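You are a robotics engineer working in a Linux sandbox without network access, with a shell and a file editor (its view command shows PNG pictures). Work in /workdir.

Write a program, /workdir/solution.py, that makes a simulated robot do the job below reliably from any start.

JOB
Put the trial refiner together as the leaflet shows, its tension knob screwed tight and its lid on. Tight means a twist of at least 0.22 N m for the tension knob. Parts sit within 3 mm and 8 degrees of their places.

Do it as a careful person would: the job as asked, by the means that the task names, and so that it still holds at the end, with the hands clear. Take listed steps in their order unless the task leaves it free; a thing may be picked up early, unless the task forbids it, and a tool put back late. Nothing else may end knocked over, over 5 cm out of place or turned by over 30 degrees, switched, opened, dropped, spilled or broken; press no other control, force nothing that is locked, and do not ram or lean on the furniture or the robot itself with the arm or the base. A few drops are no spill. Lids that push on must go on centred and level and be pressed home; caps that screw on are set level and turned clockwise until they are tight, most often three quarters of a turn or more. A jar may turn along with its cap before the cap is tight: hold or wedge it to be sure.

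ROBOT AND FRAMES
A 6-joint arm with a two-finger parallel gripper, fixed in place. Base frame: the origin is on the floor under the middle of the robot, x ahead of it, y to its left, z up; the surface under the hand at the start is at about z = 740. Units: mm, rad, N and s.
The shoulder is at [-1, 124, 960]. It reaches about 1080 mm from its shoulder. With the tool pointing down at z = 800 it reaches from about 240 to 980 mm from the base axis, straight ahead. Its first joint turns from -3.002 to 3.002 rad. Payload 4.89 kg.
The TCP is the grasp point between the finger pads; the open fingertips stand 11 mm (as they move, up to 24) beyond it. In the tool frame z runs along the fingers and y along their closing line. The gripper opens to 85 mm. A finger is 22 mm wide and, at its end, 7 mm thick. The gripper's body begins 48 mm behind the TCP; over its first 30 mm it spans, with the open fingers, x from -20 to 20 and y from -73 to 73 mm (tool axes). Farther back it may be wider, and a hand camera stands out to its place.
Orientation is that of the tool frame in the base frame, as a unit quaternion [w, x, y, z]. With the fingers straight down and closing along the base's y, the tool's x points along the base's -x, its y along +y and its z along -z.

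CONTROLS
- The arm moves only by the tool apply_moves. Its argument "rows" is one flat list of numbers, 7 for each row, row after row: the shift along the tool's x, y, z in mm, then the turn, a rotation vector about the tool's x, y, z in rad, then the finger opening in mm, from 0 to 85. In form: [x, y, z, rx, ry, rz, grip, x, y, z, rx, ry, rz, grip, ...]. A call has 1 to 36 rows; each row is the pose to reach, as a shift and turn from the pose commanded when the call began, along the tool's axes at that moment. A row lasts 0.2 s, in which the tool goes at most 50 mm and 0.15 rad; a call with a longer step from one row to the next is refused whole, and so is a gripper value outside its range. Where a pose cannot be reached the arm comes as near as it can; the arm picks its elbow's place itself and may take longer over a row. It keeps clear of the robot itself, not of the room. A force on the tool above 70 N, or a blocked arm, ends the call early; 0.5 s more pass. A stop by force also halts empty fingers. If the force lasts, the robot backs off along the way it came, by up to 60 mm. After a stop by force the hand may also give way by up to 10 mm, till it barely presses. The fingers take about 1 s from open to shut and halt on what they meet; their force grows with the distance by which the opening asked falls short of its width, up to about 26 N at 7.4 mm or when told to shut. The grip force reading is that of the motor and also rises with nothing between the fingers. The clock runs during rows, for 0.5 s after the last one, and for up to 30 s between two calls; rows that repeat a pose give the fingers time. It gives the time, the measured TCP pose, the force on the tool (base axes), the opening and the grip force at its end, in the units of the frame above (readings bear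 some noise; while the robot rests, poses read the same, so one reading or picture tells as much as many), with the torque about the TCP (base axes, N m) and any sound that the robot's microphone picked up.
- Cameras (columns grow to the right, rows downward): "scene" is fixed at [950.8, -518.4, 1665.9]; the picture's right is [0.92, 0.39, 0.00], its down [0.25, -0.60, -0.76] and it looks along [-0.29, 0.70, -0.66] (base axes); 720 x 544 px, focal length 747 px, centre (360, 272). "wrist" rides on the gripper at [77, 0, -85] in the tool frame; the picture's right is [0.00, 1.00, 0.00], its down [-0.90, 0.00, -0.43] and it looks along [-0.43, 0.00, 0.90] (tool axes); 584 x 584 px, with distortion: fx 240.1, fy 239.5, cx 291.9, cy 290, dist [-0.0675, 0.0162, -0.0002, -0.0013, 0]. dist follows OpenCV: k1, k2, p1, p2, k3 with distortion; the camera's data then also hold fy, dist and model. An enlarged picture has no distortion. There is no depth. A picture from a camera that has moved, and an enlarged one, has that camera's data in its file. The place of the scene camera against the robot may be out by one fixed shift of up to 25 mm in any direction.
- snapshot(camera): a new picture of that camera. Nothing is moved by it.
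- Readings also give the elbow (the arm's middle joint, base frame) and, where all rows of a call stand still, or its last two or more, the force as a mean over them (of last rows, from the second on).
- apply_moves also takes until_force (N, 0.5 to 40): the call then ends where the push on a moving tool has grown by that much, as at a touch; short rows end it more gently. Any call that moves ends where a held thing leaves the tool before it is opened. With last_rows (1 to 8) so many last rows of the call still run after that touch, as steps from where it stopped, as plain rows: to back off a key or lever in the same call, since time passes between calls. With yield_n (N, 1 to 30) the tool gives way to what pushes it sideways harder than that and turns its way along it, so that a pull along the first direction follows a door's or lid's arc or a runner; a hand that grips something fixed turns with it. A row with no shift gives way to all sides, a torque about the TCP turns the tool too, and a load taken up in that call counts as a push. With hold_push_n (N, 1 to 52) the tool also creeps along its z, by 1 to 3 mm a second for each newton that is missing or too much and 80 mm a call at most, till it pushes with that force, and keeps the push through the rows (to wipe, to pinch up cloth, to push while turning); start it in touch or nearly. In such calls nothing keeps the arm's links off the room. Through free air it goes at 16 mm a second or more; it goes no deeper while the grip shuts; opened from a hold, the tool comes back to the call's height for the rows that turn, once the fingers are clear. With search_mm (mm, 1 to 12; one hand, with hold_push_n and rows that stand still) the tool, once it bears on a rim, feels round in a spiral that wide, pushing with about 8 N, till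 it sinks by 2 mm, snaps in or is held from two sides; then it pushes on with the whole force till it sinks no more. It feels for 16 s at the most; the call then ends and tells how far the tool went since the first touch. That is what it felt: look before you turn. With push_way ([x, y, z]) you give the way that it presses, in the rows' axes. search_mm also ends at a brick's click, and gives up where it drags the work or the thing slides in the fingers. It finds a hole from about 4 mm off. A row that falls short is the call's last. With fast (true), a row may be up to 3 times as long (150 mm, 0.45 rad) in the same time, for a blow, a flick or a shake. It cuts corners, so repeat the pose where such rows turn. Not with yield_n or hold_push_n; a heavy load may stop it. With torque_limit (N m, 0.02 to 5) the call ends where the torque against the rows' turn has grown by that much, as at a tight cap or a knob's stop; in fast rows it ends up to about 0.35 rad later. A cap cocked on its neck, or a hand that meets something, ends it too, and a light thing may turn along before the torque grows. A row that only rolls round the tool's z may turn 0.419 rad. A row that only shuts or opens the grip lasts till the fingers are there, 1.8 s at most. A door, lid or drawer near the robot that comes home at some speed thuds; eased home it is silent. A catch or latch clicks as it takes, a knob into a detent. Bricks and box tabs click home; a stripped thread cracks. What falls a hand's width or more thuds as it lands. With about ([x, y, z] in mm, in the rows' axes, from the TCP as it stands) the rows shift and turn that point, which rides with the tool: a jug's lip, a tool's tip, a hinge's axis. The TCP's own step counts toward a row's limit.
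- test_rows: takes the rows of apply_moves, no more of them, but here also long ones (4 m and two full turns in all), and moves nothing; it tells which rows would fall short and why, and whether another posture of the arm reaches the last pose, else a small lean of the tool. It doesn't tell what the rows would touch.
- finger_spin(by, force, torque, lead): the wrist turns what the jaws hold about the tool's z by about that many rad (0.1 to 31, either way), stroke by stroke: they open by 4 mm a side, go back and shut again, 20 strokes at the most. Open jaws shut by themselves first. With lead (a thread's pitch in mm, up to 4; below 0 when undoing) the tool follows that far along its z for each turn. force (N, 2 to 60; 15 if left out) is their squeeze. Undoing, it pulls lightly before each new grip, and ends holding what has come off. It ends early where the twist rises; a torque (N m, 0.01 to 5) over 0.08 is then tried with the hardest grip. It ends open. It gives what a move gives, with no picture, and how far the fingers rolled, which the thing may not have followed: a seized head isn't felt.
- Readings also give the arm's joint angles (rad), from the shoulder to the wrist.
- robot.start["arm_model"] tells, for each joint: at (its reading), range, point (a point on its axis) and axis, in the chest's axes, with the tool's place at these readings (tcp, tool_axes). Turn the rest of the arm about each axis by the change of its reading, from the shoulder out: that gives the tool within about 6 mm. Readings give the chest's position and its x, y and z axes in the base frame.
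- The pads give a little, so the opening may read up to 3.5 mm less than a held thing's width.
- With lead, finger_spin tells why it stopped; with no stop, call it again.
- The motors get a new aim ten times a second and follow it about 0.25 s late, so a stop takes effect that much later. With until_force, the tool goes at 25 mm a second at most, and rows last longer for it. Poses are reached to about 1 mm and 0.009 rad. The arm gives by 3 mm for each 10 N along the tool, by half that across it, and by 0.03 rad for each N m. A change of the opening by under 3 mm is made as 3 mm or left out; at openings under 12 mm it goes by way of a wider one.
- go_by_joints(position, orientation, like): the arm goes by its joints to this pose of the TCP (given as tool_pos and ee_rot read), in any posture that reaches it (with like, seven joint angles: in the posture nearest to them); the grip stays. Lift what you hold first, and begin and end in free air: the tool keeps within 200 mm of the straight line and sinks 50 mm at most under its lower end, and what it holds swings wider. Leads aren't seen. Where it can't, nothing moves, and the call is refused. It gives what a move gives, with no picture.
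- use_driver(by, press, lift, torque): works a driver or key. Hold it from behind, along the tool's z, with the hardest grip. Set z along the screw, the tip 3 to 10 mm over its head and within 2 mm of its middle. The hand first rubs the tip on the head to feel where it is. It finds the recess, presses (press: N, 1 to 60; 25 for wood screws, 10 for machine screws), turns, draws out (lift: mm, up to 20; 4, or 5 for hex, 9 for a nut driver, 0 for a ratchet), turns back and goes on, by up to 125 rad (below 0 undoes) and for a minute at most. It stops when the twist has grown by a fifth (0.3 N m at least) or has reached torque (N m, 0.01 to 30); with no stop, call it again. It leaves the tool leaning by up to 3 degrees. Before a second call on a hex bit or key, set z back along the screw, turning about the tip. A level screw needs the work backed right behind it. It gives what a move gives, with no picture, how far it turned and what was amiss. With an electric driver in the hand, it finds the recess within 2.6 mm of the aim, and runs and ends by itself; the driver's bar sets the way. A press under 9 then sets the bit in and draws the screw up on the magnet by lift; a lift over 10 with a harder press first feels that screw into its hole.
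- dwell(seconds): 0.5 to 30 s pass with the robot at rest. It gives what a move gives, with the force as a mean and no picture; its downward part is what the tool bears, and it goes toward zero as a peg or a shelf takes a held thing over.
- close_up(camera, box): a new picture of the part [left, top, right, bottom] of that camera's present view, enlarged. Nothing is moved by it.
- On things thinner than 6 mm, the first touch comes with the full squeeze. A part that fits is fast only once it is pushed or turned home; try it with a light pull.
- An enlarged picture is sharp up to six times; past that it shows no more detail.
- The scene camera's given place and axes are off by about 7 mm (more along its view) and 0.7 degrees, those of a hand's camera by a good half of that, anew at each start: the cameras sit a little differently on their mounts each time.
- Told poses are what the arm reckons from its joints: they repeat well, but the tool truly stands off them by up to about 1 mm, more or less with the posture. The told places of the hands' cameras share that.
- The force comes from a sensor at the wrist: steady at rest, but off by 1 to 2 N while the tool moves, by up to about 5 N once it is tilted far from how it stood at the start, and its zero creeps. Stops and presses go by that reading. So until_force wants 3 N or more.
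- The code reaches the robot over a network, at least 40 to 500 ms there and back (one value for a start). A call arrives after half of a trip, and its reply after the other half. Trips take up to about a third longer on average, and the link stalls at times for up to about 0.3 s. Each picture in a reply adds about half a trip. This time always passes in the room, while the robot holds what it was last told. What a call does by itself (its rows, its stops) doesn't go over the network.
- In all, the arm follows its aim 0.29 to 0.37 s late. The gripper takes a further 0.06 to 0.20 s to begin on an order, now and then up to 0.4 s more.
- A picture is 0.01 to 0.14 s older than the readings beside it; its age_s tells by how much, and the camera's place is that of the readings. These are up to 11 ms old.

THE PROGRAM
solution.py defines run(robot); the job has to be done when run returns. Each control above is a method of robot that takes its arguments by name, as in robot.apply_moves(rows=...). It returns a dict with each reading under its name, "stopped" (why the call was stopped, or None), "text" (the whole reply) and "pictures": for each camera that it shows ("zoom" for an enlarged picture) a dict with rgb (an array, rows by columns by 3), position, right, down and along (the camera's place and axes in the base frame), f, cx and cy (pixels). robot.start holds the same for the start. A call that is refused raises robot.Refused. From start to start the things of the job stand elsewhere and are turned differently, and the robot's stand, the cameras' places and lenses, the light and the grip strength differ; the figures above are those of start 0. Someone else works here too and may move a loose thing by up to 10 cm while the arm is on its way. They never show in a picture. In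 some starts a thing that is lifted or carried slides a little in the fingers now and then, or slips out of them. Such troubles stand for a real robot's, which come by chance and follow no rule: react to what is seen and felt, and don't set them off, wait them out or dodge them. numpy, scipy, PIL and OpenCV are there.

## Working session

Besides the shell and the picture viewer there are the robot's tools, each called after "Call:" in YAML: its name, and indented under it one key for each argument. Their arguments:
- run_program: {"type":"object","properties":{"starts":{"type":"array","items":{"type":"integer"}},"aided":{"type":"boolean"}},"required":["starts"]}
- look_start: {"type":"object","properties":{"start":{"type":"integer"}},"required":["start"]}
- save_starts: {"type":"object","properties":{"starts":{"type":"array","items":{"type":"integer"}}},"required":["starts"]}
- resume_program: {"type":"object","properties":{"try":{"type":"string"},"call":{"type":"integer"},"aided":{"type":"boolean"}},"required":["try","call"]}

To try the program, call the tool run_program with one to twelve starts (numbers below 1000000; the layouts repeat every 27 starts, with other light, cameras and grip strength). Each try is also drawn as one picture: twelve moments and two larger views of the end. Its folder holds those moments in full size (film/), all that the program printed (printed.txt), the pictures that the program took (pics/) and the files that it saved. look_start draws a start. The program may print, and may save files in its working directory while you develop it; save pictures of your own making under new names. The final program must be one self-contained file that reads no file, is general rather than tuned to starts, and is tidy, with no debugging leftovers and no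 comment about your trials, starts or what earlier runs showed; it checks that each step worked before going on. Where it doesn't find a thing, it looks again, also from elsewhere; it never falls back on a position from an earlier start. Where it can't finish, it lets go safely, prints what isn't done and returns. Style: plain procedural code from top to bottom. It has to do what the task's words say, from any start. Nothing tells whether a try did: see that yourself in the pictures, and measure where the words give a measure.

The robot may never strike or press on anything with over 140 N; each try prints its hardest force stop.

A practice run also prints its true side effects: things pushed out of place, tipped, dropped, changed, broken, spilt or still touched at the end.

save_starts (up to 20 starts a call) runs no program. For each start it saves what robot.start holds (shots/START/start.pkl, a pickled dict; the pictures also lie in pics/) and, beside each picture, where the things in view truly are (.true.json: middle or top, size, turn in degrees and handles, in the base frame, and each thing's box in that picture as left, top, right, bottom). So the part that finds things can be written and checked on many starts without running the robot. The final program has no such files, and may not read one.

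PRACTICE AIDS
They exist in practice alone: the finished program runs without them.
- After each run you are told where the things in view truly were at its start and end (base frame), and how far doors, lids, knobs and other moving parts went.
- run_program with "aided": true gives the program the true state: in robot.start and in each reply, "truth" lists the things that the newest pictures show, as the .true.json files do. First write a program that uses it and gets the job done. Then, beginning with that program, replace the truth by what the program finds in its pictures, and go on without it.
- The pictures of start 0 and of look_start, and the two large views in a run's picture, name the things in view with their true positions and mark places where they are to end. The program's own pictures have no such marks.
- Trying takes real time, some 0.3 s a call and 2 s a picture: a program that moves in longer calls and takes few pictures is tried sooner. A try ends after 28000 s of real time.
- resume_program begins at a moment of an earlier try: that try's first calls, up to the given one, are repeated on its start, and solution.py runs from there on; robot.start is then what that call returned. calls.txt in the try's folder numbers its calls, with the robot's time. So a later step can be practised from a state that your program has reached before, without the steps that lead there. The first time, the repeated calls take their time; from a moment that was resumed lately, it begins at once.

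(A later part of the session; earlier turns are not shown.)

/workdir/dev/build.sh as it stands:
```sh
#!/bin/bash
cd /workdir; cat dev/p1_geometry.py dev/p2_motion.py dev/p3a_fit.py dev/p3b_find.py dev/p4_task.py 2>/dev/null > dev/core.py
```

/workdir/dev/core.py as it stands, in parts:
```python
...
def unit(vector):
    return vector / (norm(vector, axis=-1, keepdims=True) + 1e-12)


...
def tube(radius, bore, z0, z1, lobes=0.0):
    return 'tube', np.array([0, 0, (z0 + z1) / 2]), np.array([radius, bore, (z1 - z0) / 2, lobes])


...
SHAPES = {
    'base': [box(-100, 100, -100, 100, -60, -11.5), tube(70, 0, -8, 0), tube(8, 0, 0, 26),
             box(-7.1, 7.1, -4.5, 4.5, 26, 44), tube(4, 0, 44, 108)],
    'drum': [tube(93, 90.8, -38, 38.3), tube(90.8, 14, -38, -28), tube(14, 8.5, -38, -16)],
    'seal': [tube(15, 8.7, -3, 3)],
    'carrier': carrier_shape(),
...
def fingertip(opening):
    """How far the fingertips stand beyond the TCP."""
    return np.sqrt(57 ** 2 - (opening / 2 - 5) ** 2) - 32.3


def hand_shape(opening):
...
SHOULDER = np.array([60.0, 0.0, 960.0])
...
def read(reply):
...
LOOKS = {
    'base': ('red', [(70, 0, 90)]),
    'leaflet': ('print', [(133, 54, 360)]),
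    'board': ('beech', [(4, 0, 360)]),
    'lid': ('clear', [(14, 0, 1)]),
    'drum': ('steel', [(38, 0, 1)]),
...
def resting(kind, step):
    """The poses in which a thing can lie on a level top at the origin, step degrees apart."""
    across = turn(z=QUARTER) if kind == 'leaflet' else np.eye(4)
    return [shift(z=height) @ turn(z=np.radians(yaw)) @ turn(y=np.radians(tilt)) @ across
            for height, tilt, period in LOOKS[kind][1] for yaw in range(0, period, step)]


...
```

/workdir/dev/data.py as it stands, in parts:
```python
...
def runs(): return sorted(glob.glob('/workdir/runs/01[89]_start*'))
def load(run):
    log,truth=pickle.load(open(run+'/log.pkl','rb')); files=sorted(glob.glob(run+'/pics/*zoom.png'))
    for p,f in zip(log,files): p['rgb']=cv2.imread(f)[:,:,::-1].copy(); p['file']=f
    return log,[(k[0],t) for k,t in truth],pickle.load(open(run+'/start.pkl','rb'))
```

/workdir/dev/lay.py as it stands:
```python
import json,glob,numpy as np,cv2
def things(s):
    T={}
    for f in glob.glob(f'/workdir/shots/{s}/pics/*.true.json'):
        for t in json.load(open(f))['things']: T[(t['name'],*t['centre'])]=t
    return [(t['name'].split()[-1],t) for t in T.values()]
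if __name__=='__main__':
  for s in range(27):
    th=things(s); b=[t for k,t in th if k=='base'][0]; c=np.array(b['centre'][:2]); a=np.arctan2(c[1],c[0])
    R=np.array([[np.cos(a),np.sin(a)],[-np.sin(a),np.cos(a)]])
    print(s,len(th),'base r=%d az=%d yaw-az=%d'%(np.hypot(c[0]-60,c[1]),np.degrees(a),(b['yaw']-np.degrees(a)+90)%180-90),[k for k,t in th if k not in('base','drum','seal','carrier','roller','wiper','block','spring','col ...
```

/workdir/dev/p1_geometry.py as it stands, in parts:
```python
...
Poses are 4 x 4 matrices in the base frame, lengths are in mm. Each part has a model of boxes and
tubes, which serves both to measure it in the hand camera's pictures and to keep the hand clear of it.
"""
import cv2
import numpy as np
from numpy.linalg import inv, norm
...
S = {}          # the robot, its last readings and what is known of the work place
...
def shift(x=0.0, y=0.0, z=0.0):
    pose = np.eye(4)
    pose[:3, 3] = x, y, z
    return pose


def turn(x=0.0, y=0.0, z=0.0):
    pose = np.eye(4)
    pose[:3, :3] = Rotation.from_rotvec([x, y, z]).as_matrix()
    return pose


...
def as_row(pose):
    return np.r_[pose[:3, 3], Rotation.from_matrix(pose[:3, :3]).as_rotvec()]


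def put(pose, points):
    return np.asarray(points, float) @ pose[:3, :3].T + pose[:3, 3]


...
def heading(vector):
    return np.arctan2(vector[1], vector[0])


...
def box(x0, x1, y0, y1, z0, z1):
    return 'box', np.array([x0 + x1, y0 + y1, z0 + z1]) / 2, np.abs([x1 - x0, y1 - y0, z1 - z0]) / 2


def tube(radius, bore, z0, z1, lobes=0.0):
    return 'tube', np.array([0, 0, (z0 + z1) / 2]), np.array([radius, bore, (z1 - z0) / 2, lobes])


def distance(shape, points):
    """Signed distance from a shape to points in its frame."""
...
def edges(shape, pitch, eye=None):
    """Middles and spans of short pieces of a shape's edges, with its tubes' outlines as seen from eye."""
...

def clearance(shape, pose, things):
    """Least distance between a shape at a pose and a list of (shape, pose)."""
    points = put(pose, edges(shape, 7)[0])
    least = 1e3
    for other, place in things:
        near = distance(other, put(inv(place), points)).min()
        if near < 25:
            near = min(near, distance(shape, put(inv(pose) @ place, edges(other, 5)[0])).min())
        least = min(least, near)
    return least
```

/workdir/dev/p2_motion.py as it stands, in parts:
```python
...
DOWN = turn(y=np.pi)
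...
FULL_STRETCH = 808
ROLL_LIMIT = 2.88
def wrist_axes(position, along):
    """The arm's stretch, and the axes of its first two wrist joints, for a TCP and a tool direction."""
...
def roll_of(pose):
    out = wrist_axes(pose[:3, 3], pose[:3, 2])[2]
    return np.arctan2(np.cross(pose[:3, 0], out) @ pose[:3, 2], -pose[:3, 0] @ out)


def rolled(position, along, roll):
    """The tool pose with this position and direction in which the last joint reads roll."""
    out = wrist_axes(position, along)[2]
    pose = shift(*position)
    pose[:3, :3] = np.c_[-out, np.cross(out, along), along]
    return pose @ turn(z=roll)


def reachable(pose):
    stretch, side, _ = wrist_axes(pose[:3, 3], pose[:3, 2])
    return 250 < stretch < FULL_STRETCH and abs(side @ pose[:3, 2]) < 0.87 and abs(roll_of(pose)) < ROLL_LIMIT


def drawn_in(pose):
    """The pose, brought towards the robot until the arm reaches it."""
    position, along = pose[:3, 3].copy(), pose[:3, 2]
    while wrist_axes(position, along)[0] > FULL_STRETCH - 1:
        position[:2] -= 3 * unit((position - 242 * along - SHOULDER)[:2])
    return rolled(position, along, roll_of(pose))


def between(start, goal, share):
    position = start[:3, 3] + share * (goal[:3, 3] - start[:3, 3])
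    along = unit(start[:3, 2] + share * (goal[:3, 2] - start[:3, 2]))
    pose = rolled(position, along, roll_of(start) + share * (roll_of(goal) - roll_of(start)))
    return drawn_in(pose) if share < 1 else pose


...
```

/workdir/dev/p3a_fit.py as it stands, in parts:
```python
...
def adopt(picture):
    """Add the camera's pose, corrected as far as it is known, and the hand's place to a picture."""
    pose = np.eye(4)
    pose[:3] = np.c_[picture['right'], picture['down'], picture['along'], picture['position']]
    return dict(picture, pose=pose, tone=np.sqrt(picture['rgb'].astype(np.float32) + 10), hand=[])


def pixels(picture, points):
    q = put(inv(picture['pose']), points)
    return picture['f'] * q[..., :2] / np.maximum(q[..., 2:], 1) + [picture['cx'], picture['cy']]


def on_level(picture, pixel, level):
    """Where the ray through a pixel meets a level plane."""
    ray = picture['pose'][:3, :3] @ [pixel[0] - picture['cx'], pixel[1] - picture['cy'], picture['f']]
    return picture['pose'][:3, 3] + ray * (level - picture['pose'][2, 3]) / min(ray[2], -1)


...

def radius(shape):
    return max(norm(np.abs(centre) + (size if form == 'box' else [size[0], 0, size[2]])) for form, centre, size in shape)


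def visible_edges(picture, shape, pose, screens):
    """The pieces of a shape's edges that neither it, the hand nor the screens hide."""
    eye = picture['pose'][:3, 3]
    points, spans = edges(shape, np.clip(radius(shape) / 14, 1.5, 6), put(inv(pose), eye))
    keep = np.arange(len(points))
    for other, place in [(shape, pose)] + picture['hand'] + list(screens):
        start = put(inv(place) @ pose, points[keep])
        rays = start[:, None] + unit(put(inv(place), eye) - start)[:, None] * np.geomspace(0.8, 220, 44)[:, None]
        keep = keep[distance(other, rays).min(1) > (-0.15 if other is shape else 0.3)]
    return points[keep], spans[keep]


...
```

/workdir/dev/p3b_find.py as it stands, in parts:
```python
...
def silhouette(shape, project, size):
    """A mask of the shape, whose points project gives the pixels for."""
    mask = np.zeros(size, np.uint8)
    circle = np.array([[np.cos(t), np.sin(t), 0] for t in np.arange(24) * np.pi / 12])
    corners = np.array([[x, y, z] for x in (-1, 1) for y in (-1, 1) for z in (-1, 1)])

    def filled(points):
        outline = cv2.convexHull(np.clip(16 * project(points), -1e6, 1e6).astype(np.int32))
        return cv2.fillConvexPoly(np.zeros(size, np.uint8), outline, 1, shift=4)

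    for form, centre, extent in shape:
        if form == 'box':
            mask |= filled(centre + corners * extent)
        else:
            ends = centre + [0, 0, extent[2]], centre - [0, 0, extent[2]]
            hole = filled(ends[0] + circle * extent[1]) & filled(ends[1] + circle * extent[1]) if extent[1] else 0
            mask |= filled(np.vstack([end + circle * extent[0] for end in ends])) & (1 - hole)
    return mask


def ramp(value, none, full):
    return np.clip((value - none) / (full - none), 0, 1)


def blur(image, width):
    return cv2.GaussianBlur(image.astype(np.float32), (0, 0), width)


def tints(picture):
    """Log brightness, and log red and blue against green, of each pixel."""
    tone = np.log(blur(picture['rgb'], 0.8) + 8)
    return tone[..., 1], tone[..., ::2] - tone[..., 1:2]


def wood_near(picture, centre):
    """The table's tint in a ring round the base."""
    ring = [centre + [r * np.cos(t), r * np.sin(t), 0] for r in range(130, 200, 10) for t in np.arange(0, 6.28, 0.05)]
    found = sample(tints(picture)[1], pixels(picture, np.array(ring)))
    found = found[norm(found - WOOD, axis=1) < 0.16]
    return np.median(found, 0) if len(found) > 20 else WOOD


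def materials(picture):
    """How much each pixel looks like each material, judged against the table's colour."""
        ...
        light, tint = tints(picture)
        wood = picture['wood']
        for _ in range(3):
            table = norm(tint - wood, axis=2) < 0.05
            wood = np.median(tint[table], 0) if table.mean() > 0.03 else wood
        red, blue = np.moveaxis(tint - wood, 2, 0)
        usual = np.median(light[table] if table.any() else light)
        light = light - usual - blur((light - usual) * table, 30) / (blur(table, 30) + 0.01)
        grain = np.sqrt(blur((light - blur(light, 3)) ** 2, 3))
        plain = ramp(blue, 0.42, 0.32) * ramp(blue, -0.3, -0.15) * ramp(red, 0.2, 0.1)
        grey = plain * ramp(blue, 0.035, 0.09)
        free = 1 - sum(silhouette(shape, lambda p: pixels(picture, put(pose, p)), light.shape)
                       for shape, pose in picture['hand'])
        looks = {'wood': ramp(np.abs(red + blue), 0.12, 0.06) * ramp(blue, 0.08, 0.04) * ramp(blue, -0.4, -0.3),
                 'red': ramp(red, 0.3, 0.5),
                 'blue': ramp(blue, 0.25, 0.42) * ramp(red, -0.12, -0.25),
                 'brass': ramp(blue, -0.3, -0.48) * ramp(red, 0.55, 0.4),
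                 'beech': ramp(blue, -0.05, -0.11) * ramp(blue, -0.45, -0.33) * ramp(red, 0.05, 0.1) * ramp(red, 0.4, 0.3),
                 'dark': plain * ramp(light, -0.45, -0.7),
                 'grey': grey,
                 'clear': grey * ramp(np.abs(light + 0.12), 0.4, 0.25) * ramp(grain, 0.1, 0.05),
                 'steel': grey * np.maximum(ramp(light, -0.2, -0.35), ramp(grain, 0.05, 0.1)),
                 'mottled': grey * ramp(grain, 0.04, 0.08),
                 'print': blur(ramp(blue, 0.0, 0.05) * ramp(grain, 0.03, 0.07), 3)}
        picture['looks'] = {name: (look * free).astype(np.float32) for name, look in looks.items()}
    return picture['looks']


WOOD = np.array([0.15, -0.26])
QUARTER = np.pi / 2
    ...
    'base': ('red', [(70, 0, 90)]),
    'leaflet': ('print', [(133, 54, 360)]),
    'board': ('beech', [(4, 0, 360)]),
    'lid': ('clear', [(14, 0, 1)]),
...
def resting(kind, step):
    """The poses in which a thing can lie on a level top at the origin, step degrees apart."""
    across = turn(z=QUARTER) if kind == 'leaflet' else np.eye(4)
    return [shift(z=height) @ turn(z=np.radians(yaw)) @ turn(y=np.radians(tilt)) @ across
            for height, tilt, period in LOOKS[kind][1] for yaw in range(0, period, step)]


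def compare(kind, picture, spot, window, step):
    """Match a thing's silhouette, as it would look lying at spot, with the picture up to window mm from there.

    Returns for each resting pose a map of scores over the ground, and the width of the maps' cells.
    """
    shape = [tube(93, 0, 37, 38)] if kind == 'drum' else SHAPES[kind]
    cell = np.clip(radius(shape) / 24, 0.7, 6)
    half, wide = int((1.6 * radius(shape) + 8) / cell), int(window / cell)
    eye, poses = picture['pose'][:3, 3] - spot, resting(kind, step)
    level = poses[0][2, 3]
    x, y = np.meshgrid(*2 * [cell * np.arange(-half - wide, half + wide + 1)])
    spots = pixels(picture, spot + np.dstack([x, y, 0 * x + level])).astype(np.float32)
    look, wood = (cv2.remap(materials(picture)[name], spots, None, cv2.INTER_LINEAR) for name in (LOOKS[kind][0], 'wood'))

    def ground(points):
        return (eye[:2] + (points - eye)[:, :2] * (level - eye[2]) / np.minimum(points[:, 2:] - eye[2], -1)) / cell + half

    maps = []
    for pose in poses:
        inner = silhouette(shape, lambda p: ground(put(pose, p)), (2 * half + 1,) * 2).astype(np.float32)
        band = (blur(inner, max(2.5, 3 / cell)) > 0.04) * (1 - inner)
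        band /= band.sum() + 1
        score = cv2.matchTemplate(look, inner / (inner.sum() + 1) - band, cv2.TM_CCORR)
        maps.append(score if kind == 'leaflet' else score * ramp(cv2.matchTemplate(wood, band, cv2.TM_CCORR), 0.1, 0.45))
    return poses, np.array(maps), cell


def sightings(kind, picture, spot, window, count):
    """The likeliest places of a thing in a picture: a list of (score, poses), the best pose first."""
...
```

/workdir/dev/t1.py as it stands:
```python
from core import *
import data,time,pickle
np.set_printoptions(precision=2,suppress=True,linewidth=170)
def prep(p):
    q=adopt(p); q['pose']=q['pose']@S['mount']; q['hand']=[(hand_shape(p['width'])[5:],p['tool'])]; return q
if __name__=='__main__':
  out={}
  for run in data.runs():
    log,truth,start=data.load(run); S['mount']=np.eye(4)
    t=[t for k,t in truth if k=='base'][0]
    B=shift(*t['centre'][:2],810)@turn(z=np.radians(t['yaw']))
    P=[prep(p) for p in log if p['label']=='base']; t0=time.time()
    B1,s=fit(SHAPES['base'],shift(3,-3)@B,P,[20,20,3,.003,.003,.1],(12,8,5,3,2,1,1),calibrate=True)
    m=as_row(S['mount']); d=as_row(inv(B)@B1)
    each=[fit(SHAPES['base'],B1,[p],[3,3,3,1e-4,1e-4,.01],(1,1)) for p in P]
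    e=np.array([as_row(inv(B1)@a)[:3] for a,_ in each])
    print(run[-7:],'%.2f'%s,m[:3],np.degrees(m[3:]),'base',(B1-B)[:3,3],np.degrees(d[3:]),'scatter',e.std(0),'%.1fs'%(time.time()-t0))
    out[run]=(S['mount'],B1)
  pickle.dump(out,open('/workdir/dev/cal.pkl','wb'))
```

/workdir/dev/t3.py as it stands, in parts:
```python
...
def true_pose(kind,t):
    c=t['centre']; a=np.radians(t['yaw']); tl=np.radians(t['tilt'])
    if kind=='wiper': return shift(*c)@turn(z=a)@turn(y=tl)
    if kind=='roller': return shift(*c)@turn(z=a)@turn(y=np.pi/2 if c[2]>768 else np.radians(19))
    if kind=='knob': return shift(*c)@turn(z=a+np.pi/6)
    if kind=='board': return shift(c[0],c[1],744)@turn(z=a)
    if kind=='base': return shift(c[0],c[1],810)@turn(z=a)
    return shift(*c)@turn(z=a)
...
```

View /tmp/m.png

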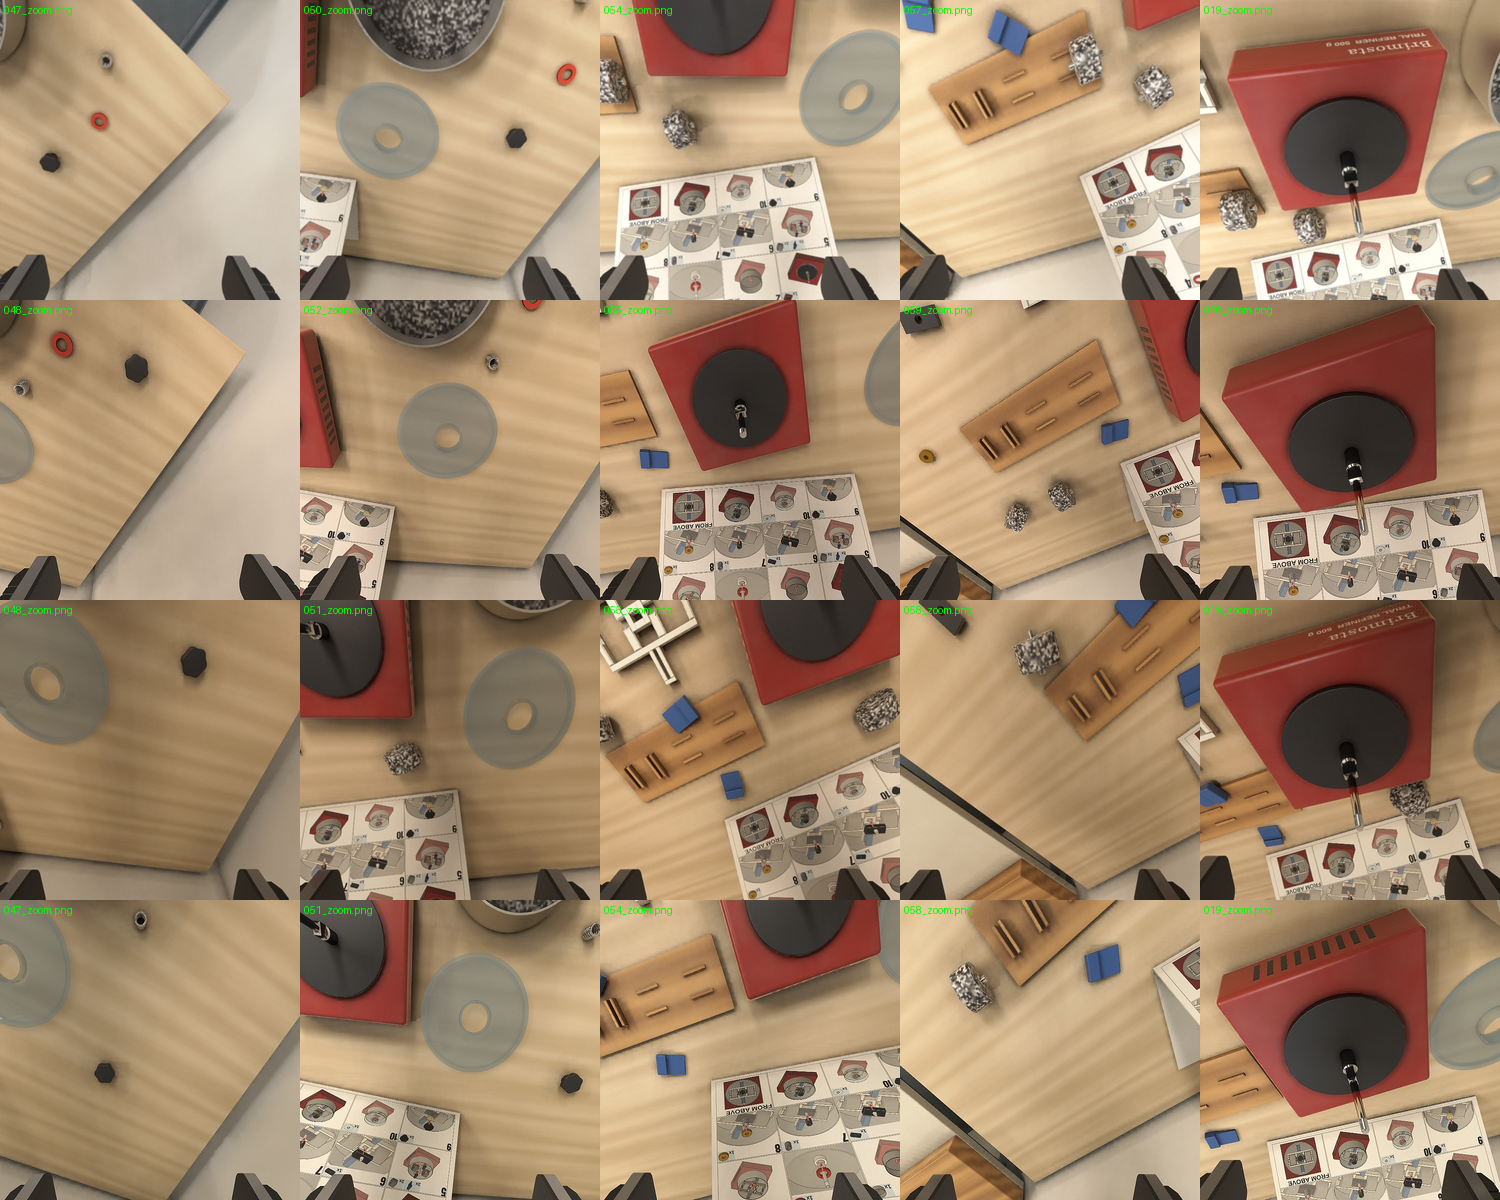

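```bash
cd /workdir/dev; python3 - <<'E'
import re
s=open('p1_geometry.py').read()
s=s.replace('import cv2\n','from functools import lru_cache\n\nimport cv2\n',1)
s=s.replace("""    return 'box', np.array([x0 + x1, y0 + y1, z0 + z1]) / 2, np.abs([x1 - x0, y1 - y0, z1 - z0]) / 2""",
"""    return 'box', ((x0 + x1) / 2, (y0 + y1) / 2, (z0 + z1) / 2), (abs(x1 - x0) / 2, abs(y1 - y0) / 2, abs(z1 - z0) / 2)""")
s=s.replace("""    return 'tube', np.array([0, 0, (z0 + z1) / 2]), np.array([radius, bore, (z1 - z0) / 2, lobes])""",
"""    return 'tube', (0, 0, (z0 + z1) / 2), (radius, bore, (z1 - z0) / 2, lobes)""")
i=s.index('def clearance')
s=s[:i]+'''@lru_cache(maxsize=4096)
def piece_outline(piece):
    return edges([piece], 6)[0]


def outline(shape):
    return np.vstack([piece_outline(piece) for piece in shape])


def radius(shape):
    return norm(outline(shape), axis=1).max()


def clearance(shape, pose, things):
    """Least distance, up to 30 mm, between a shape at a pose and a list of (shape, pose)."""
    least = 30.0
    for other, place in things:
        for a, b, a_in_b in ((shape, other, inv(place) @ pose), (other, shape, inv(pose) @ place)):
            points, bounds = put(a_in_b, outline(a)), outline(b)
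            points = points[((points > bounds.min(0) - least) & (points < bounds.max(0) + least)).all(1)]
            least = distance(b, points).min(initial=least)
    return least
'''
open('p1_geometry.py','w').write(s)
s=open('p3a_fit.py').read()
i=s.index('def radius'); j=s.index('def visible_edges')
s=s[:i]+s[j:]
open('p3a_fit.py','w').write(s.rstrip('\n')+'\n')
s=open('p3b_find.py').read()
s=s.replace("ends = centre + [0, 0, extent[2]], centre - [0, 0, extent[2]]","ends = np.add(centre, [[0, 0, extent[2]], [0, 0, -extent[2]]])")
s=s.replace("""        grain = np.sqrt(blur((light - blur(light, 3)) ** 2, 3))
""","""        speck = max(3, 2.2 * picture['f'] / (picture['pose'][2, 3] - S['table']))
        grain = np.sqrt(blur((light - blur(light, speck)) ** 2, speck))
""")
s=s.replace("""                 'print': blur(ramp(blue, 0.0, 0.05) * ramp(grain, 0.03, 0.07), 3)}""","""                 'paper': plain * ramp(blue, 0.03, 0.08) * ramp(light, -0.3, -0.1)}""")
s=s.replace("    'leaflet': ('print', [(133, 54, 360)]),\n","")
s=s.replace("""    across = turn(z=QUARTER) if kind == 'leaflet' else np.eye(4)
""","").replace(" @ across\n","\n")
s=s.replace("maps.append(score if kind == 'leaflet' else score * ramp","maps.append(score * ramp")
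open('p3b_find.py','w').write(s)
E
cat > p3c_place.py <<'E'


def shown(picture, look, points):
    """How much the picture looks like a material at points; nothing outside it."""
    spots = pixels(picture, points).astype(np.float32)
    return cv2.remap(look, spots, None, cv2.INTER_LINEAR)


def red_patches(picture):
    """The middles of a picture's large red patches, taken to lie at the height of the base, the largest first."""
    _, _, stats, middles = cv2.connectedComponentsWithStats(
        cv2.morphologyEx((materials(picture)['red'] > 0.5).astype(np.uint8), cv2.MORPH_CLOSE, np.ones((7, 7))))
    places = [on_level(picture, middles[k], S['table'] + 50) for k in 1 + np.argsort(-stats[1:, 4]) if stats[k, 4] > 500]
    return [place for place in places if 400 < norm((place - SHOULDER)[:2]) < 1000][:2]


def vent_contrast(pose, pictures):
    """How strongly the stripes of the vents show on the faces across the pose's x."""
    best = 0.0
    for picture in pictures:
        eye = put(inv(pose), picture['pose'][:3, 3])
        if abs(eye[0]) > 135:
            stripes = np.array([[[100 * np.sign(eye[0]), 7.1 * k, z] for z in range(-48, -27, 3)] for k in range(-9, 10)])
            red = shown(picture, tints(picture)[1][..., 0], put(pose, stripes)).mean(1)
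            best = max(best, np.median((red[:-1:2] + red[2::2]) / 2 - red[1::2]))
    return best


def leaflet_in(pictures):
    """The leaflet's pose: paper inside the lower part of its border, and table outside."""
    x, y = np.linspace(-200, 200, 24), np.linspace(-155, -30, 8)
    border = np.vstack([np.c_[x, 0 * x - 163], np.c_[0 * y - 210, y], np.c_[0 * y + 210, y]])
    inward = np.repeat([[0, 1], [1, 0], [-1, 0]], [24, 8, 8], 0)
    standing = shift(z=133) @ turn(z=-QUARTER) @ turn(x=np.radians(54))
    best = shift(*S['base'][:2, 3], S['table']) @ turn(z=heading(S['base'][:, 3])) @ shift(x=330)
    for step, count, swing in ((16, 16, 0.07), (5, 5, 0.02), (2, 4, 0.007)):
        steps = np.arange(-count, count + 1)
        moves = np.array([[a, b, 0] for a in step * steps for b in step * steps])
        scores = []
        for yaw in swing * steps[np.abs(steps) < 9]:
            score = 0
            for side in (1, -1):
                probes = put(turn(z=yaw) @ standing, np.c_[border + side * (step + 1) * inward, 0 * border[:, 0]])
                score += side * sum(shown(picture, blur(materials(picture)['paper'] - materials(picture)['wood'], step / 4),
                                          put(best, moves[:, None] + probes)).mean(1) for picture in pictures)
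            scores.append((score.max(), best @ shift(*moves[score.argmax()]) @ turn(z=yaw)))
        score, best = max(scores, key=lambda entry: entry[0])
    return score, best @ standing
E
sed -i 's#dev/p3b_find.py dev/p4_task.py#dev/p3b_find.py dev/p3c_place.py dev/p4_plan.py dev/p5_task.py#' build.sh; ./build.sh
cat > t10.py <<'E'
from t3 import *
cal=pickle.load(open('cal.pkl','rb')); S['table']=740
for run in data.runs():
    log,truth,start=data.load(run); S['mount'],B=cal[run]; t0=time.time(); S['base']=B
    wood=wood_near(prep(log[0]),put(B,[0,0,-70]))
    P=[dict(prep(p),wood=wood) for p in log[:15]]
    s=sightings('base',P[0],put(B,[25,-20,-70]),120,1); e=as_row(inv(B)@s[0][1][0])
    sc,L=leaflet_in(P[11:15]+P[4:5]); t=[t for k,t in truth if k=='leaflet'][0]
    TT=shift(*t['centre'])@turn(z=np.radians(t['yaw']))
    print(run[-7:],'vents %.2f %.2f'%(vent_contrast(B,P[:7]),vent_contrast(B@turn(z=QUARTER),P[:7])),'base %.2f'%s[0][0],e[:2],np.degrees(e[5])%90,'leaflet %.2f'%sc,(inv(TT)@L)[:3,3],np.degrees(heading((inv(TT)@L)[:2,0])),'%.1fs'%(time.time()-t0))
import lay
for s in list(range(29))+[54]:
    st=pickle.load(open(f'/workdir/shots/{s}/start.pkl','rb')); p=dict(adopt(st['pictures']['scene']),wood=WOOD)
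    b=[t for k,t in lay.things(s) if k=='base'][0]; r=red_patches(p); print(s,len(r),int(norm(r[0][:2]-b['centre'][:2])) if r else None,b['foot_top_z'][0],end=' | ')
E
python3 t10.py
```

```text
start32 vents 0.00 0.00 base 0.53 [3.11 0.31] 89.39417604806913 leaflet 3.86 [-5.67  1.44  0.  ] -0.09153471043955362 1.4s
start34 vents 0.00 0.00 base 0.54 [2.52 0.03] 1.157058501026654 leaflet 4.06 [-2.81  0.56  0.  ] 1.025612770810926 1.3s
start31 vents 0.00 0.00 base 0.53 [-1.65  0.88] 0.6728934353787395 leaflet 3.79 [-1.66 -0.22  0.  ] -0.47451960060542026 1.3s
start35 vents 0.55 0.00 base 0.53 [-0.59 -3.27] 3.4603269443807676 leaflet 3.71 [2.64 2.34 0.  ] -0.3870917139283704 1.4s
start39 vents 0.00 0.00 base 0.54 [ 0.85 -2.31] 89.71643203514193 leaflet 3.89 [-2.43  2.02  0.  ] -0.3116587251532414 1.3s
start41 vents 0.52 0.00 base 0.52 [ 1.01 -1.78] 88.53698321461795 leaflet 3.69 [1.18 0.45 0.  ] -0.3464144578500186 1.3s
start42 vents 0.00 0.00 base 0.52 [-1.66  4.43] 89.57932945456635 leaflet 3.66 [0.19 0.22 0.  ] -0.06805039886036637 1.4s
start44 vents 0.00 0.00 base 0.52 [ 2.38 -0.48] 1.3898026554764726 leaflet 3.87 [-2.28  3.66  0.  ] 0.4302834412235953 1.4s
start47 vents 0.53 0.00 base 0.53 [3.55 0.9 ] 87.7351936300261 leaflet 3.68 [4.77 4.96 0.  ] 0.31626277414400084 1.4s
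start50 vents 0.49 0.00 base 0.53 [ 0.64 -2.43] 89.98713002534463 leaflet 3.97 [-1.24 -0.09  0.  ] -0.3368972872627142 1.4s
start53 vents 0.00 0.00 base 0.54 [ 2.7 -0.1] 89.96421804401842 leaflet 3.88 [3.83 1.19 0.  ] 0.16674673460964096 1.6s
start61 vents 0.00 0.00 base 0.52 [2.52 0.03] 1.0528825327051266 leaflet 3.75 [5.09 1.56 0.  ] 0.5894994206326842 1.6s
0 1 42 740.0 | 1 1 17 740.0 | 2 1 38 740.0 | 3 1 63 740.0 | 4 1 44 740.0 | 5 1 25 740.0 | 6 1 42 740.0 | 7 1 44 740.0 | 8 1 44 740.0 | 9 1 82 740.0 | 10 1 29 740.0 | 11 1 26 740.0 | 12 1 24 740.0 | 13 1 31 740.0 | 14 1 23 740.0 | 15 1 8 740.0 | 16 1 27 740.0 | 17 1 49 740.0 | 18 1 16 740.0 | 19 1 19 740.0 | 20 1 40 740.0 | 21 1 15 740.0 | 22 1 69 740.0 | 23 1 27 740.0 | 24 1 12 740.0 | 25 1 35 740.0 | 26 1 15 740.0 | 27 1 42 740.0 | 28 1 31 740.0 | 54 1 49 740.0 | 
```

```bash
cd /workdir/dev
python3 - <<'E'
s=open('p2_motion.py').read()
i=s.index('def reachable'); j=s.index('def between')
s=s[:i]+'''def out_of_reach(position, along):
    """1 where a TCP lies too far for the arm with the tool in this direction, -1 where too near, else 0."""
    if norm((position - 242 * along - SHOULDER)[:2]) < 370:
        return -1
    return int(wrist_axes(position, along)[0] > FULL_STRETCH)


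def reachable(pose):
    side = wrist_axes(pose[:3, 3], pose[:3, 2])[1]
    return not out_of_reach(pose[:3, 3], pose[:3, 2]) and abs(side @ pose[:3, 2]) < 0.87 and abs(roll_of(pose)) < ROLL_LIMIT


def within_reach(pose):
    """The pose, brought towards or away from the robot until the arm reaches it."""
    position, along = pose[:3, 3].copy(), pose[:3, 2]
    for _ in range(200):
        way = out_of_reach(position, along)
        if not way:
            break
        position[:2] -= 3 * way * unit((position - 242 * along - SHOULDER)[:2])
    return rolled(position, along, roll_of(pose))


def wrist_clearance(pose, things):
    """Least distance between the arm's wrist joints and the things."""
    _, side, out = wrist_axes(pose[:3, 3], pose[:3, 2])
    joints = pose[:3, 3] - np.cumsum([242 * pose[:3, 2], 100 * out, 134 * side], 0)
    return min([joints[:, 2].min() - S['table']] + [distance(shape, put(inv(place), joints)).min() for shape, place in things]) - 66


'''+s[j:]
s=s.replace('drawn_in','within_reach')
open('p2_motion.py','w').write(s)
E
cat > p4_plan.py <<'E'


# ---------------------------------------------------------------- choosing grips

# Ways to take each part: the point between the pads, the closing line's turn from the part's y, the width there,
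# how far the fingertips reach past the point, and the tool's leans about the closing line, the best ones first.
GRIPS = {
    'drum': [((0, 91.9, 21), 0, 4, (17,), (0,))],
    'seal': [((0, 0, 0), 0, 30, (1.5, 0), (0, 12, 24, 36))],
    'carrier': [((0, 0, 5.5), 0, 24, (3.5,), (0, 10))],
    'roller': [((0, 0, 0), 0, 60, (3,), (90, 105, 120, 135))],
    'wiper': [((0, 0, 18), 0, 37, (4, 2, 0), (36, 45, 55, 66, 81, 96, 111, 126))],
    'block': [((0, 0, 0), 0, 24, (4, 1), (0, 15, 30, 45)), ((0, 0, 0), 90, 50, (4, 1), (0, 15, 30, 45))],
    'spring': [((0, 0, 4), 0, 17, (5,), (0, 15, 30, 45))],
    'collar': [((0, 0, 0), 0, 26, (2.5, 0.5), (0, 12, 24, 36))],
    'knob': [((0, 0, 7), 0, 33, (5,), (0, 15, 30, 45))],
    'lid': [((0, 0, 7), 0, 54, (7, 4), (0, 12, 24, 36))],
}

# For each part: its middle's height over the platter when seated, the height over that at which it first
# meets the rest, and the greatest one from which it may be let go to slide home.
SEATS = {
    'drum': (38, 112, 2), 'seal': (25, 90, 23), 'carrier': (37, 84, 2), 'roller': (40, 72, 12), 'wiper': (38, 40, 28),
    'block': (53, 66, 4), 'spring': (73, 52, 4), 'collar': (90, 26, 4), 'knob': (116, 10, 0), 'lid': (84, 51, 0),
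}


def symmetries(kind):
    """The turns that leave a part looking the same."""
    step = 15 if kind == 'roller' else max(15, LOOKS[kind][1][0][2]) if kind != 'wiper' else 180
    spins = [turn(z=np.radians(spin)) for spin in range(0, 360, step)]
    return spins + [turn(x=np.pi) @ spin for spin in spins if kind == 'roller']


def grips(kind):
    """A list of (cost, tool pose in the part's frame, width), the cheapest first."""
    found = []
    for rank, (pinch, yaw, width, depths, leans) in enumerate(GRIPS[kind]):
        for lean in leans:
            for side in (0, 5, -5, 8, -8) if lean else (0,):
                for shallow, depth in enumerate(depths):
                    pose = (shift(*pinch) @ turn(z=np.radians(yaw)) @ turn(y=-np.radians(lean)) @ DOWN
                            @ shift(side, 0, depth - fingertip(width)))
                    cost = rank + (lean - leans[0]) / 12 + side ** 2 / 60 + shallow
                    found += [(cost, pose, width), (cost, pose @ turn(z=np.pi), width)]
    return sorted(found, key=lambda grip: grip[0])


def surroundings(but=None):
    """All known things as (shape, pose), but for the one at the given pose."""
    things = [('base', S['base'])] + S['fixtures'] + S['fitted'] + S['loose']
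    return [(SHAPES[kind], pose) for kind, pose in things if pose is not but]


def room_for(tool, opening, things):
    """The hand's and the wrist's least distance from the things; none if a fingertip would touch the table."""
    hand = hand_shape(opening)
    if put(tool, outline(hand))[:, 2].min() < S['table'] + 0.8:
        return 0.0
    return min(clearance(hand, tool, things), wrist_clearance(tool, things))


def cheapest(tools, openings, lift, things, limit):
    """The cheapest of these tool poses that is clear of the things and in reach, also lifted, as (cost, pose)."""
    best = limit, None
    tools = [tool for tool in tools if tool[2, 2] < -0.5 and reachable(tool) and reachable(shift(z=lift) @ tool)]
    costs = [0.25 * roll_of(tool) ** 2 + 6 * abs(tool[2, 1]) for tool in tools]
    for k in np.argsort(costs):
        if costs[k] >= best[0]:
            break
        room = min(room_for(tools[k], opening, things) for opening in openings)
        if room > 0.8:
            room = min(room, room_for(tools[k] @ shift(z=-25), openings[0], things))
            cost = costs[k] + 0.6 * max(0, 6 - room)
            best = (cost, tools[k]) if room > 0.8 and cost < best[0] else best
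    return best


def plan(kind, pose, goals, entry, drop):
    """The best grip for bringing a part from its pose to one of the goals, or None."""
    things, best, limit = surroundings(pose), None, 30
    for cost, grip, width in grips(kind):
        if cost >= limit:
            break
        if kind == 'knob' and entry == SEATS[kind][1] and grip[2, 2] > -0.999:
            continue
        openings = min(85, width + (20 if kind == 'drum' else 10)), width
        first, take = cheapest([pose @ same @ grip for same in symmetries(kind)], openings, 20, things, limit - cost)
        if take is None:
            continue
        second, give = cheapest([shift(z=drop) @ goal @ same @ grip for goal in goals for same in symmetries(kind)],
                                (width + 6, width), entry - drop + 10, things, limit - cost - first)
        if give is not None:
            limit = cost + first + second
            best = dict(kind=kind, take=take, opening=openings[0], width=width, held=inv(grip), cost=limit,
                        goal=shift(z=-drop) @ give @ inv(grip))
    return best


def plan_move(kind, pose, seat):
    """A plan to seat a part or, where no grip serves, to lay it on a free spot from where one does."""
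    direct = plan(kind, pose, [seat], *SEATS[kind][1:])
    if direct:
        return dict(direct, seats=True)
    things = surroundings(pose)
    spots = [spot for spot in S['spots'] if clearance([tube(45, 0, 1, 40)], shift(*spot), things) > 20]
    lying = [shift(*spot) @ way for spot in spots[:2] for way in resting(kind, 45)
             if abs(way[2, 3] - LOOKS[kind][1][0][0]) < 1]
    S['loose'], loose = [thing for thing in S['loose'] if thing[1] is not pose], S['loose']
    goals = [goal for goal in lying if plan(kind, goal, [seat], *SEATS[kind][1:])]
    S['loose'] = loose
    relay = plan(kind, pose, goals, 20, 1)
    return relay and dict(relay, seats=False)
E
./build.sh; cat > t11.py <<'E'
from t3 import *
import lay,sys
S['table']=740
ORDER=['drum','seal','carrier','roller','roller','wiper','wiper','block','spring','collar','knob','lid']
def world(s):
    th=lay.things(s)
    for run in data.runs():
        if int(run.split('start')[1])%27==s: th=pickle.load(open(run+'/log.pkl','rb'))[1]; th=[(k[0],t) for k,t in th]
    return th
for s in map(int,sys.argv[1:]) if sys.argv[1:] else range(27):
    th=world(s); S['base']=B=true_pose('base',[t for k,t in th if k=='base'][0]); S['fitted']=[]
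    S['fixtures']=[(k,true_pose(k,t) if k=='board' else shift(*t['centre'])@turn(z=np.radians(t['yaw']))@turn(x=np.radians(54))) for k,t in th if k in('board','leaflet')]
    S['loose']=[(k,true_pose(k,t)) for k,t in th if k in ORDER]; S['spots']=[]; out=[]; t0=time.time()
    for i,k in enumerate(ORDER):
        sg=1 if ORDER[i-1]!=k else -1
        seat=B@shift(45*sg*(k=='roller'),59.3*sg*(k=='wiper'),SEATS[k][0])@turn(y=QUARTER*(k=='roller'))
        c=[p for kk,p in S['loose'] if kk==k]
        if c:
            p=c[0]; pl=plan_move(k,p,seat); S['loose']=[x for x in S['loose'] if x[1] is not p]
            if k in('drum','carrier'): S['spots'].append(np.r_[p[:2,3],740])
            if not pl: out.append('%s FAIL r=%d ax-az=%d tilt%d'%(k.upper(),norm((p[:3,3]-SHOULDER)[:2]),np.degrees(heading(p[:,2 if k in('roller','wiper') else 0])-heading(p[:3,3]-SHOULDER)),np.degrees(np.arccos(p[2,2]))))
            elif not pl['seats'] or pl['cost']>4.5 or pl['take'][2,2]>-.99 and k!='wiper': out.append('%s%s c%.1f l%d'%(k,'' if pl['seats'] else '*',pl['cost'],np.degrees(np.arccos(-pl['take'][2,2]))))
        else: out.append('('+k+')')
        S['fitted'].append((k,seat))
    print(s,'%.0fs'%(time.time()-t0),' | '.join(out),flush=True)
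E
timeout 570 python3 t11.py
```

```text
0 26s wiper* c6.7 l30 | block c7.1 l15 | knob* c2.6 l30
1 4s 
2 23s wiper* c5.5 l14
3 7s 
4 32s wiper c8.8 l25 | wiper* c5.0 l14
5 35s WIPER FAIL r=718 ax-az=14 tilt92 | knob* c1.3 l14
6 26s wiper* c2.6 l14 | block c2.6 l15 | (spring) | (knob)
7 15s ROLLER FAIL r=1063 ax-az=-122 tilt89 | roller c5.5 l30 | wiper c5.2 l45
8 7s wiper c5.0 l36
9 25s roller c5.7 l15 | wiper* c2.8 l14 | (spring) | knob* c1.3 l15 | lid c2.0 l23
10 6s wiper c4.5 l45 | wiper c5.5 l35
11 4s wiper c5.2 l25
12 27s roller c4.9 l15 | wiper c7.3 l25 | WIPER FAIL r=926 ax-az=-89 tilt81
13 6s roller c4.4 l15 | block c5.8 l45
14 6s roller c6.1 l41 | knob* c1.3 l15
15 7s roller c5.3 l29
16 5s wiper c5.0 l35
17 29s wiper* c5.0 l14 | wiper c5.1 l36
18 7s wiper c4.5 l45 | knob* c1.3 l15
19 26s seal c2.1 l12 | wiper c5.1 l49 | wiper* c5.1 l14
20 25s seal c2.1 l11 | roller c5.4 l29 | wiper* c7.4 l14
21 27s wiper* c5.2 l0
22 27s roller c8.1 l33 | wiper* c5.3 l0
23 22s WIPER FAIL r=759 ax-az=22 tilt94
24 7s 
25 28s wiper* c3.8 l0 | block c2.6 l15 | lid c2.0 l23
26 7s wiper c7.7 l47 | wiper c4.9 l25
```

```bash
cd /workdir/dev; python3 - <<'E'
s=open('p4_plan.py').read()
s=s.replace("(4, 2, 0), (36,","(4, 2, 0, -2), (36,")
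i=s.index('def plan(')
s=s[:i]+'''def plan(kind, pose, goals, entry, drop, askew=(0,)):
    """The best grip for bringing a part from its pose to one of the goals, or None.

    With askew the pads may meet the part at these slants, which the squeeze takes out.
    """
    things, best, limit = surroundings(pose), None, 30
    for cost, grip, width in grips(kind):
        if cost >= limit:
            break
        if kind == 'knob' and entry == SEATS[kind][1] and grip[2, 2] > -0.999:
            continue
        openings = min(85, width + (20 if kind == 'drum' else 10)), width
        tools = [pose @ same @ grip @ turn(x=slant) for same in symmetries(kind) for slant in askew]
        first, take = cheapest(tools, openings, 20, things, limit - cost)
        if take is None:
            continue
        tools = [shift(z=drop) @ goal @ same @ grip for goal in goals for same in symmetries(kind)]
        second, give = cheapest(tools, (width + 6, width), entry - drop + 10, things, limit - cost - first)
        if give is not None:
            limit = cost + first + second
            best = dict(kind=kind, take=take, opening=openings[0], width=width, held=inv(grip), cost=limit,
                        goal=shift(z=-drop) @ give @ inv(grip))
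    return best


def plan_move(kind, pose, seat):
    """A plan to seat a part or, where no grip serves, to lay it on a free spot from where one does."""
    direct = plan(kind, pose, [seat], *SEATS[kind][1:])
    if direct:
        return dict(direct, seats=True)
    things, goals = surroundings(pose), []
    spots = [spot for spot in S['spots'] if clearance([tube(45, 0, 1, 40)], shift(*spot), things) > 20]
    for yaw in np.radians([0, 40, -40, 80, -80]):
        for spot in spots:
            goal = shift(*spot) @ turn(z=heading(SHOULDER - spot) + yaw) @ resting(kind, 360)[0]
            if len(goals) < 4 and plan(kind, goal, [seat], *SEATS[kind][1:]):
                goals.append(goal)
    relay = plan(kind, pose, goals, 20, 1) or plan(kind, pose, goals, 20, 1, (0.13, -0.13))
    return relay and dict(relay, seats=False)
'''
open('p4_plan.py','w').write(s)
E
./build.sh; timeout 570 python3 t11.py 5 7 12 23
cat > /tmp/a.py <<'E'
import sys; sys.path.insert(0,'/workdir/dev'); sys.argv=['x','99999']
exec(open('/workdir/dev/t11.py').read().split('for s in map')[0])
th=world(7); print([(k,t['centre'],t['yaw']) for k,t in th if k in('roller','leaflet','board','wiper')])
S['base']=B=true_pose('base',[t for k,t in th if k=='base'][0]); S['fitted']=[]
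S['fixtures']=[(k,true_pose(k,t) if k=='board' else shift(*t['centre'])@turn(z=np.radians(t['yaw']))@turn(x=np.radians(54))) for k,t in th if k in('board','leaflet')]
S['loose']=[(k,true_pose(k,t)) for k,t in th if k in ORDER]
for k,p in S['loose']:
  if k=='roller':
    print('roller',p[:3,3]); n=0
    for c,g,w in grips('roller'):
        for y in symmetries('roller'):
            T=p@y@g
            if T[2,2]<-.5 and reachable(T) and n<14:
                n+=1; th=surroundings(p); print(round(c,1),T[:3,2],'cant %.2f'%T[2,1],'low %.1f'%(put(T,outline(hand_shape(70)))[:,2].min()-740),'cl %.1f %.1f'%(clearance(hand_shape(70),T,th),wrist_clearance(T,th)),reachable(shift(z=20)@T))
E
python3 /tmp/a.py
```

```text
5 16s wiper* c11.8 l2 | knob* c1.3 l14
7 11s roller* c6.4 l47 | roller c5.5 l30 | wiper c5.2 l45
12 14s roller c4.9 l15 | wiper c7.1 l35 | wiper* c6.1 l36
23 11s wiper* c10.7 l28
[('roller', [1024.0, -450.0, 770.0], -148.0), ('wiper', [961.0, -180.0, 746.0], -110.0), ('roller', [1027.0, -332.0, 770.0], -84.0), ('wiper', [586.0, -342.0, 746.0], 172.0), ('leaflet', [1153.0, 3.0, 873.0], -97.0), ('board', [860.0, -290.0, 752.0], -90.0)]
roller [1024. -450.  770.]
1.2 [ 0.58 -0.44 -0.68] cant -0.71 low -1.2 cl 28.6 53.5 True
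1.2 [ 0.58 -0.44 -0.68] cant 0.71 low -1.2 cl 28.6 53.5 True
1.7 [ 0.58 -0.44 -0.68] cant -0.71 low -2.1 cl 29.9 52.3 True
1.7 [ 0.58 -0.44 -0.68] cant 0.71 low -2.1 cl 29.9 52.3 True
2.3 [ 0.58 -0.44 -0.68] cant -0.71 low -2.7 cl 27.9 51.7 True
2.3 [ 0.58 -0.44 -0.68] cant 0.71 low -2.7 cl 27.9 51.7 True
2.5 [ 0.75 -0.25 -0.61] cant -0.71 low -2.5 cl 20.1 38.3 True
2.5 [ 0.75 -0.25 -0.61] cant 0.71 low -2.5 cl 20.1 38.3 True
2.9 [ 0.75 -0.25 -0.61] cant -0.71 low -4.3 cl 17.1 38.3 True
2.9 [ 0.75 -0.25 -0.61] cant 0.71 low -4.3 cl 17.1 38.3 True
2.9 [ 0.75 -0.25 -0.61] cant -0.71 low -0.7 cl 23.2 38.3 True
2.9 [ 0.75 -0.25 -0.61] cant 0.71 low -0.7 cl 23.2 38.3 True
3.6 [ 0.75 -0.25 -0.61] cant -0.71 low -5.3 cl 15.2 37.7 True
3.6 [ 0.75 -0.25 -0.61] cant 0.71 low -5.3 cl 15.2 37.7 True
roller [1027. -332.  770.]
0.0 [ 0.5   0.05 -0.87] cant 0.50 low 8.8 cl 30.0 127.5 True
0.0 [ 0.7   0.07 -0.71] cant 0.71 low -0.2 cl 24.8 78.3 True
0.0 [ 0.86  0.09 -0.5 ] cant 0.87 low -11.1 cl 5.4 13.5 True
0.0 [ 0.86  0.09 -0.5 ] cant -0.87 low -11.1 cl 5.4 13.5 True
0.0 [ 0.7   0.07 -0.71] cant -0.71 low -0.2 cl 24.8 78.3 True
0.0 [ 0.5   0.05 -0.87] cant -0.50 low 8.8 cl 30.0 127.5 True
0.0 [ 0.5   0.05 -0.87] cant -0.50 low 8.8 cl 30.0 127.5 True
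0.0 [ 0.7   0.07 -0.71] cant -0.71 low -0.2 cl 24.8 78.3 True
0.0 [ 0.86  0.09 -0.5 ] cant -0.87 low -11.1 cl 5.4 13.5 True
0.0 [ 0.86  0.09 -0.5 ] cant 0.87 low -11.1 cl 5.4 13.5 True
0.0 [ 0.7   0.07 -0.71] cant 0.71 low -0.2 cl 24.8 78.3 True
0.0 [ 0.5   0.05 -0.87] cant 0.50 low 8.8 cl 30.0 127.5 True
0.4 [ 0.5   0.05 -0.87] cant 0.50 low 8.8 cl 30.0 128.5 True
0.4 [ 0.7   0.07 -0.71] cant 0.71 low -0.2 cl 24.4 79.3 True
```

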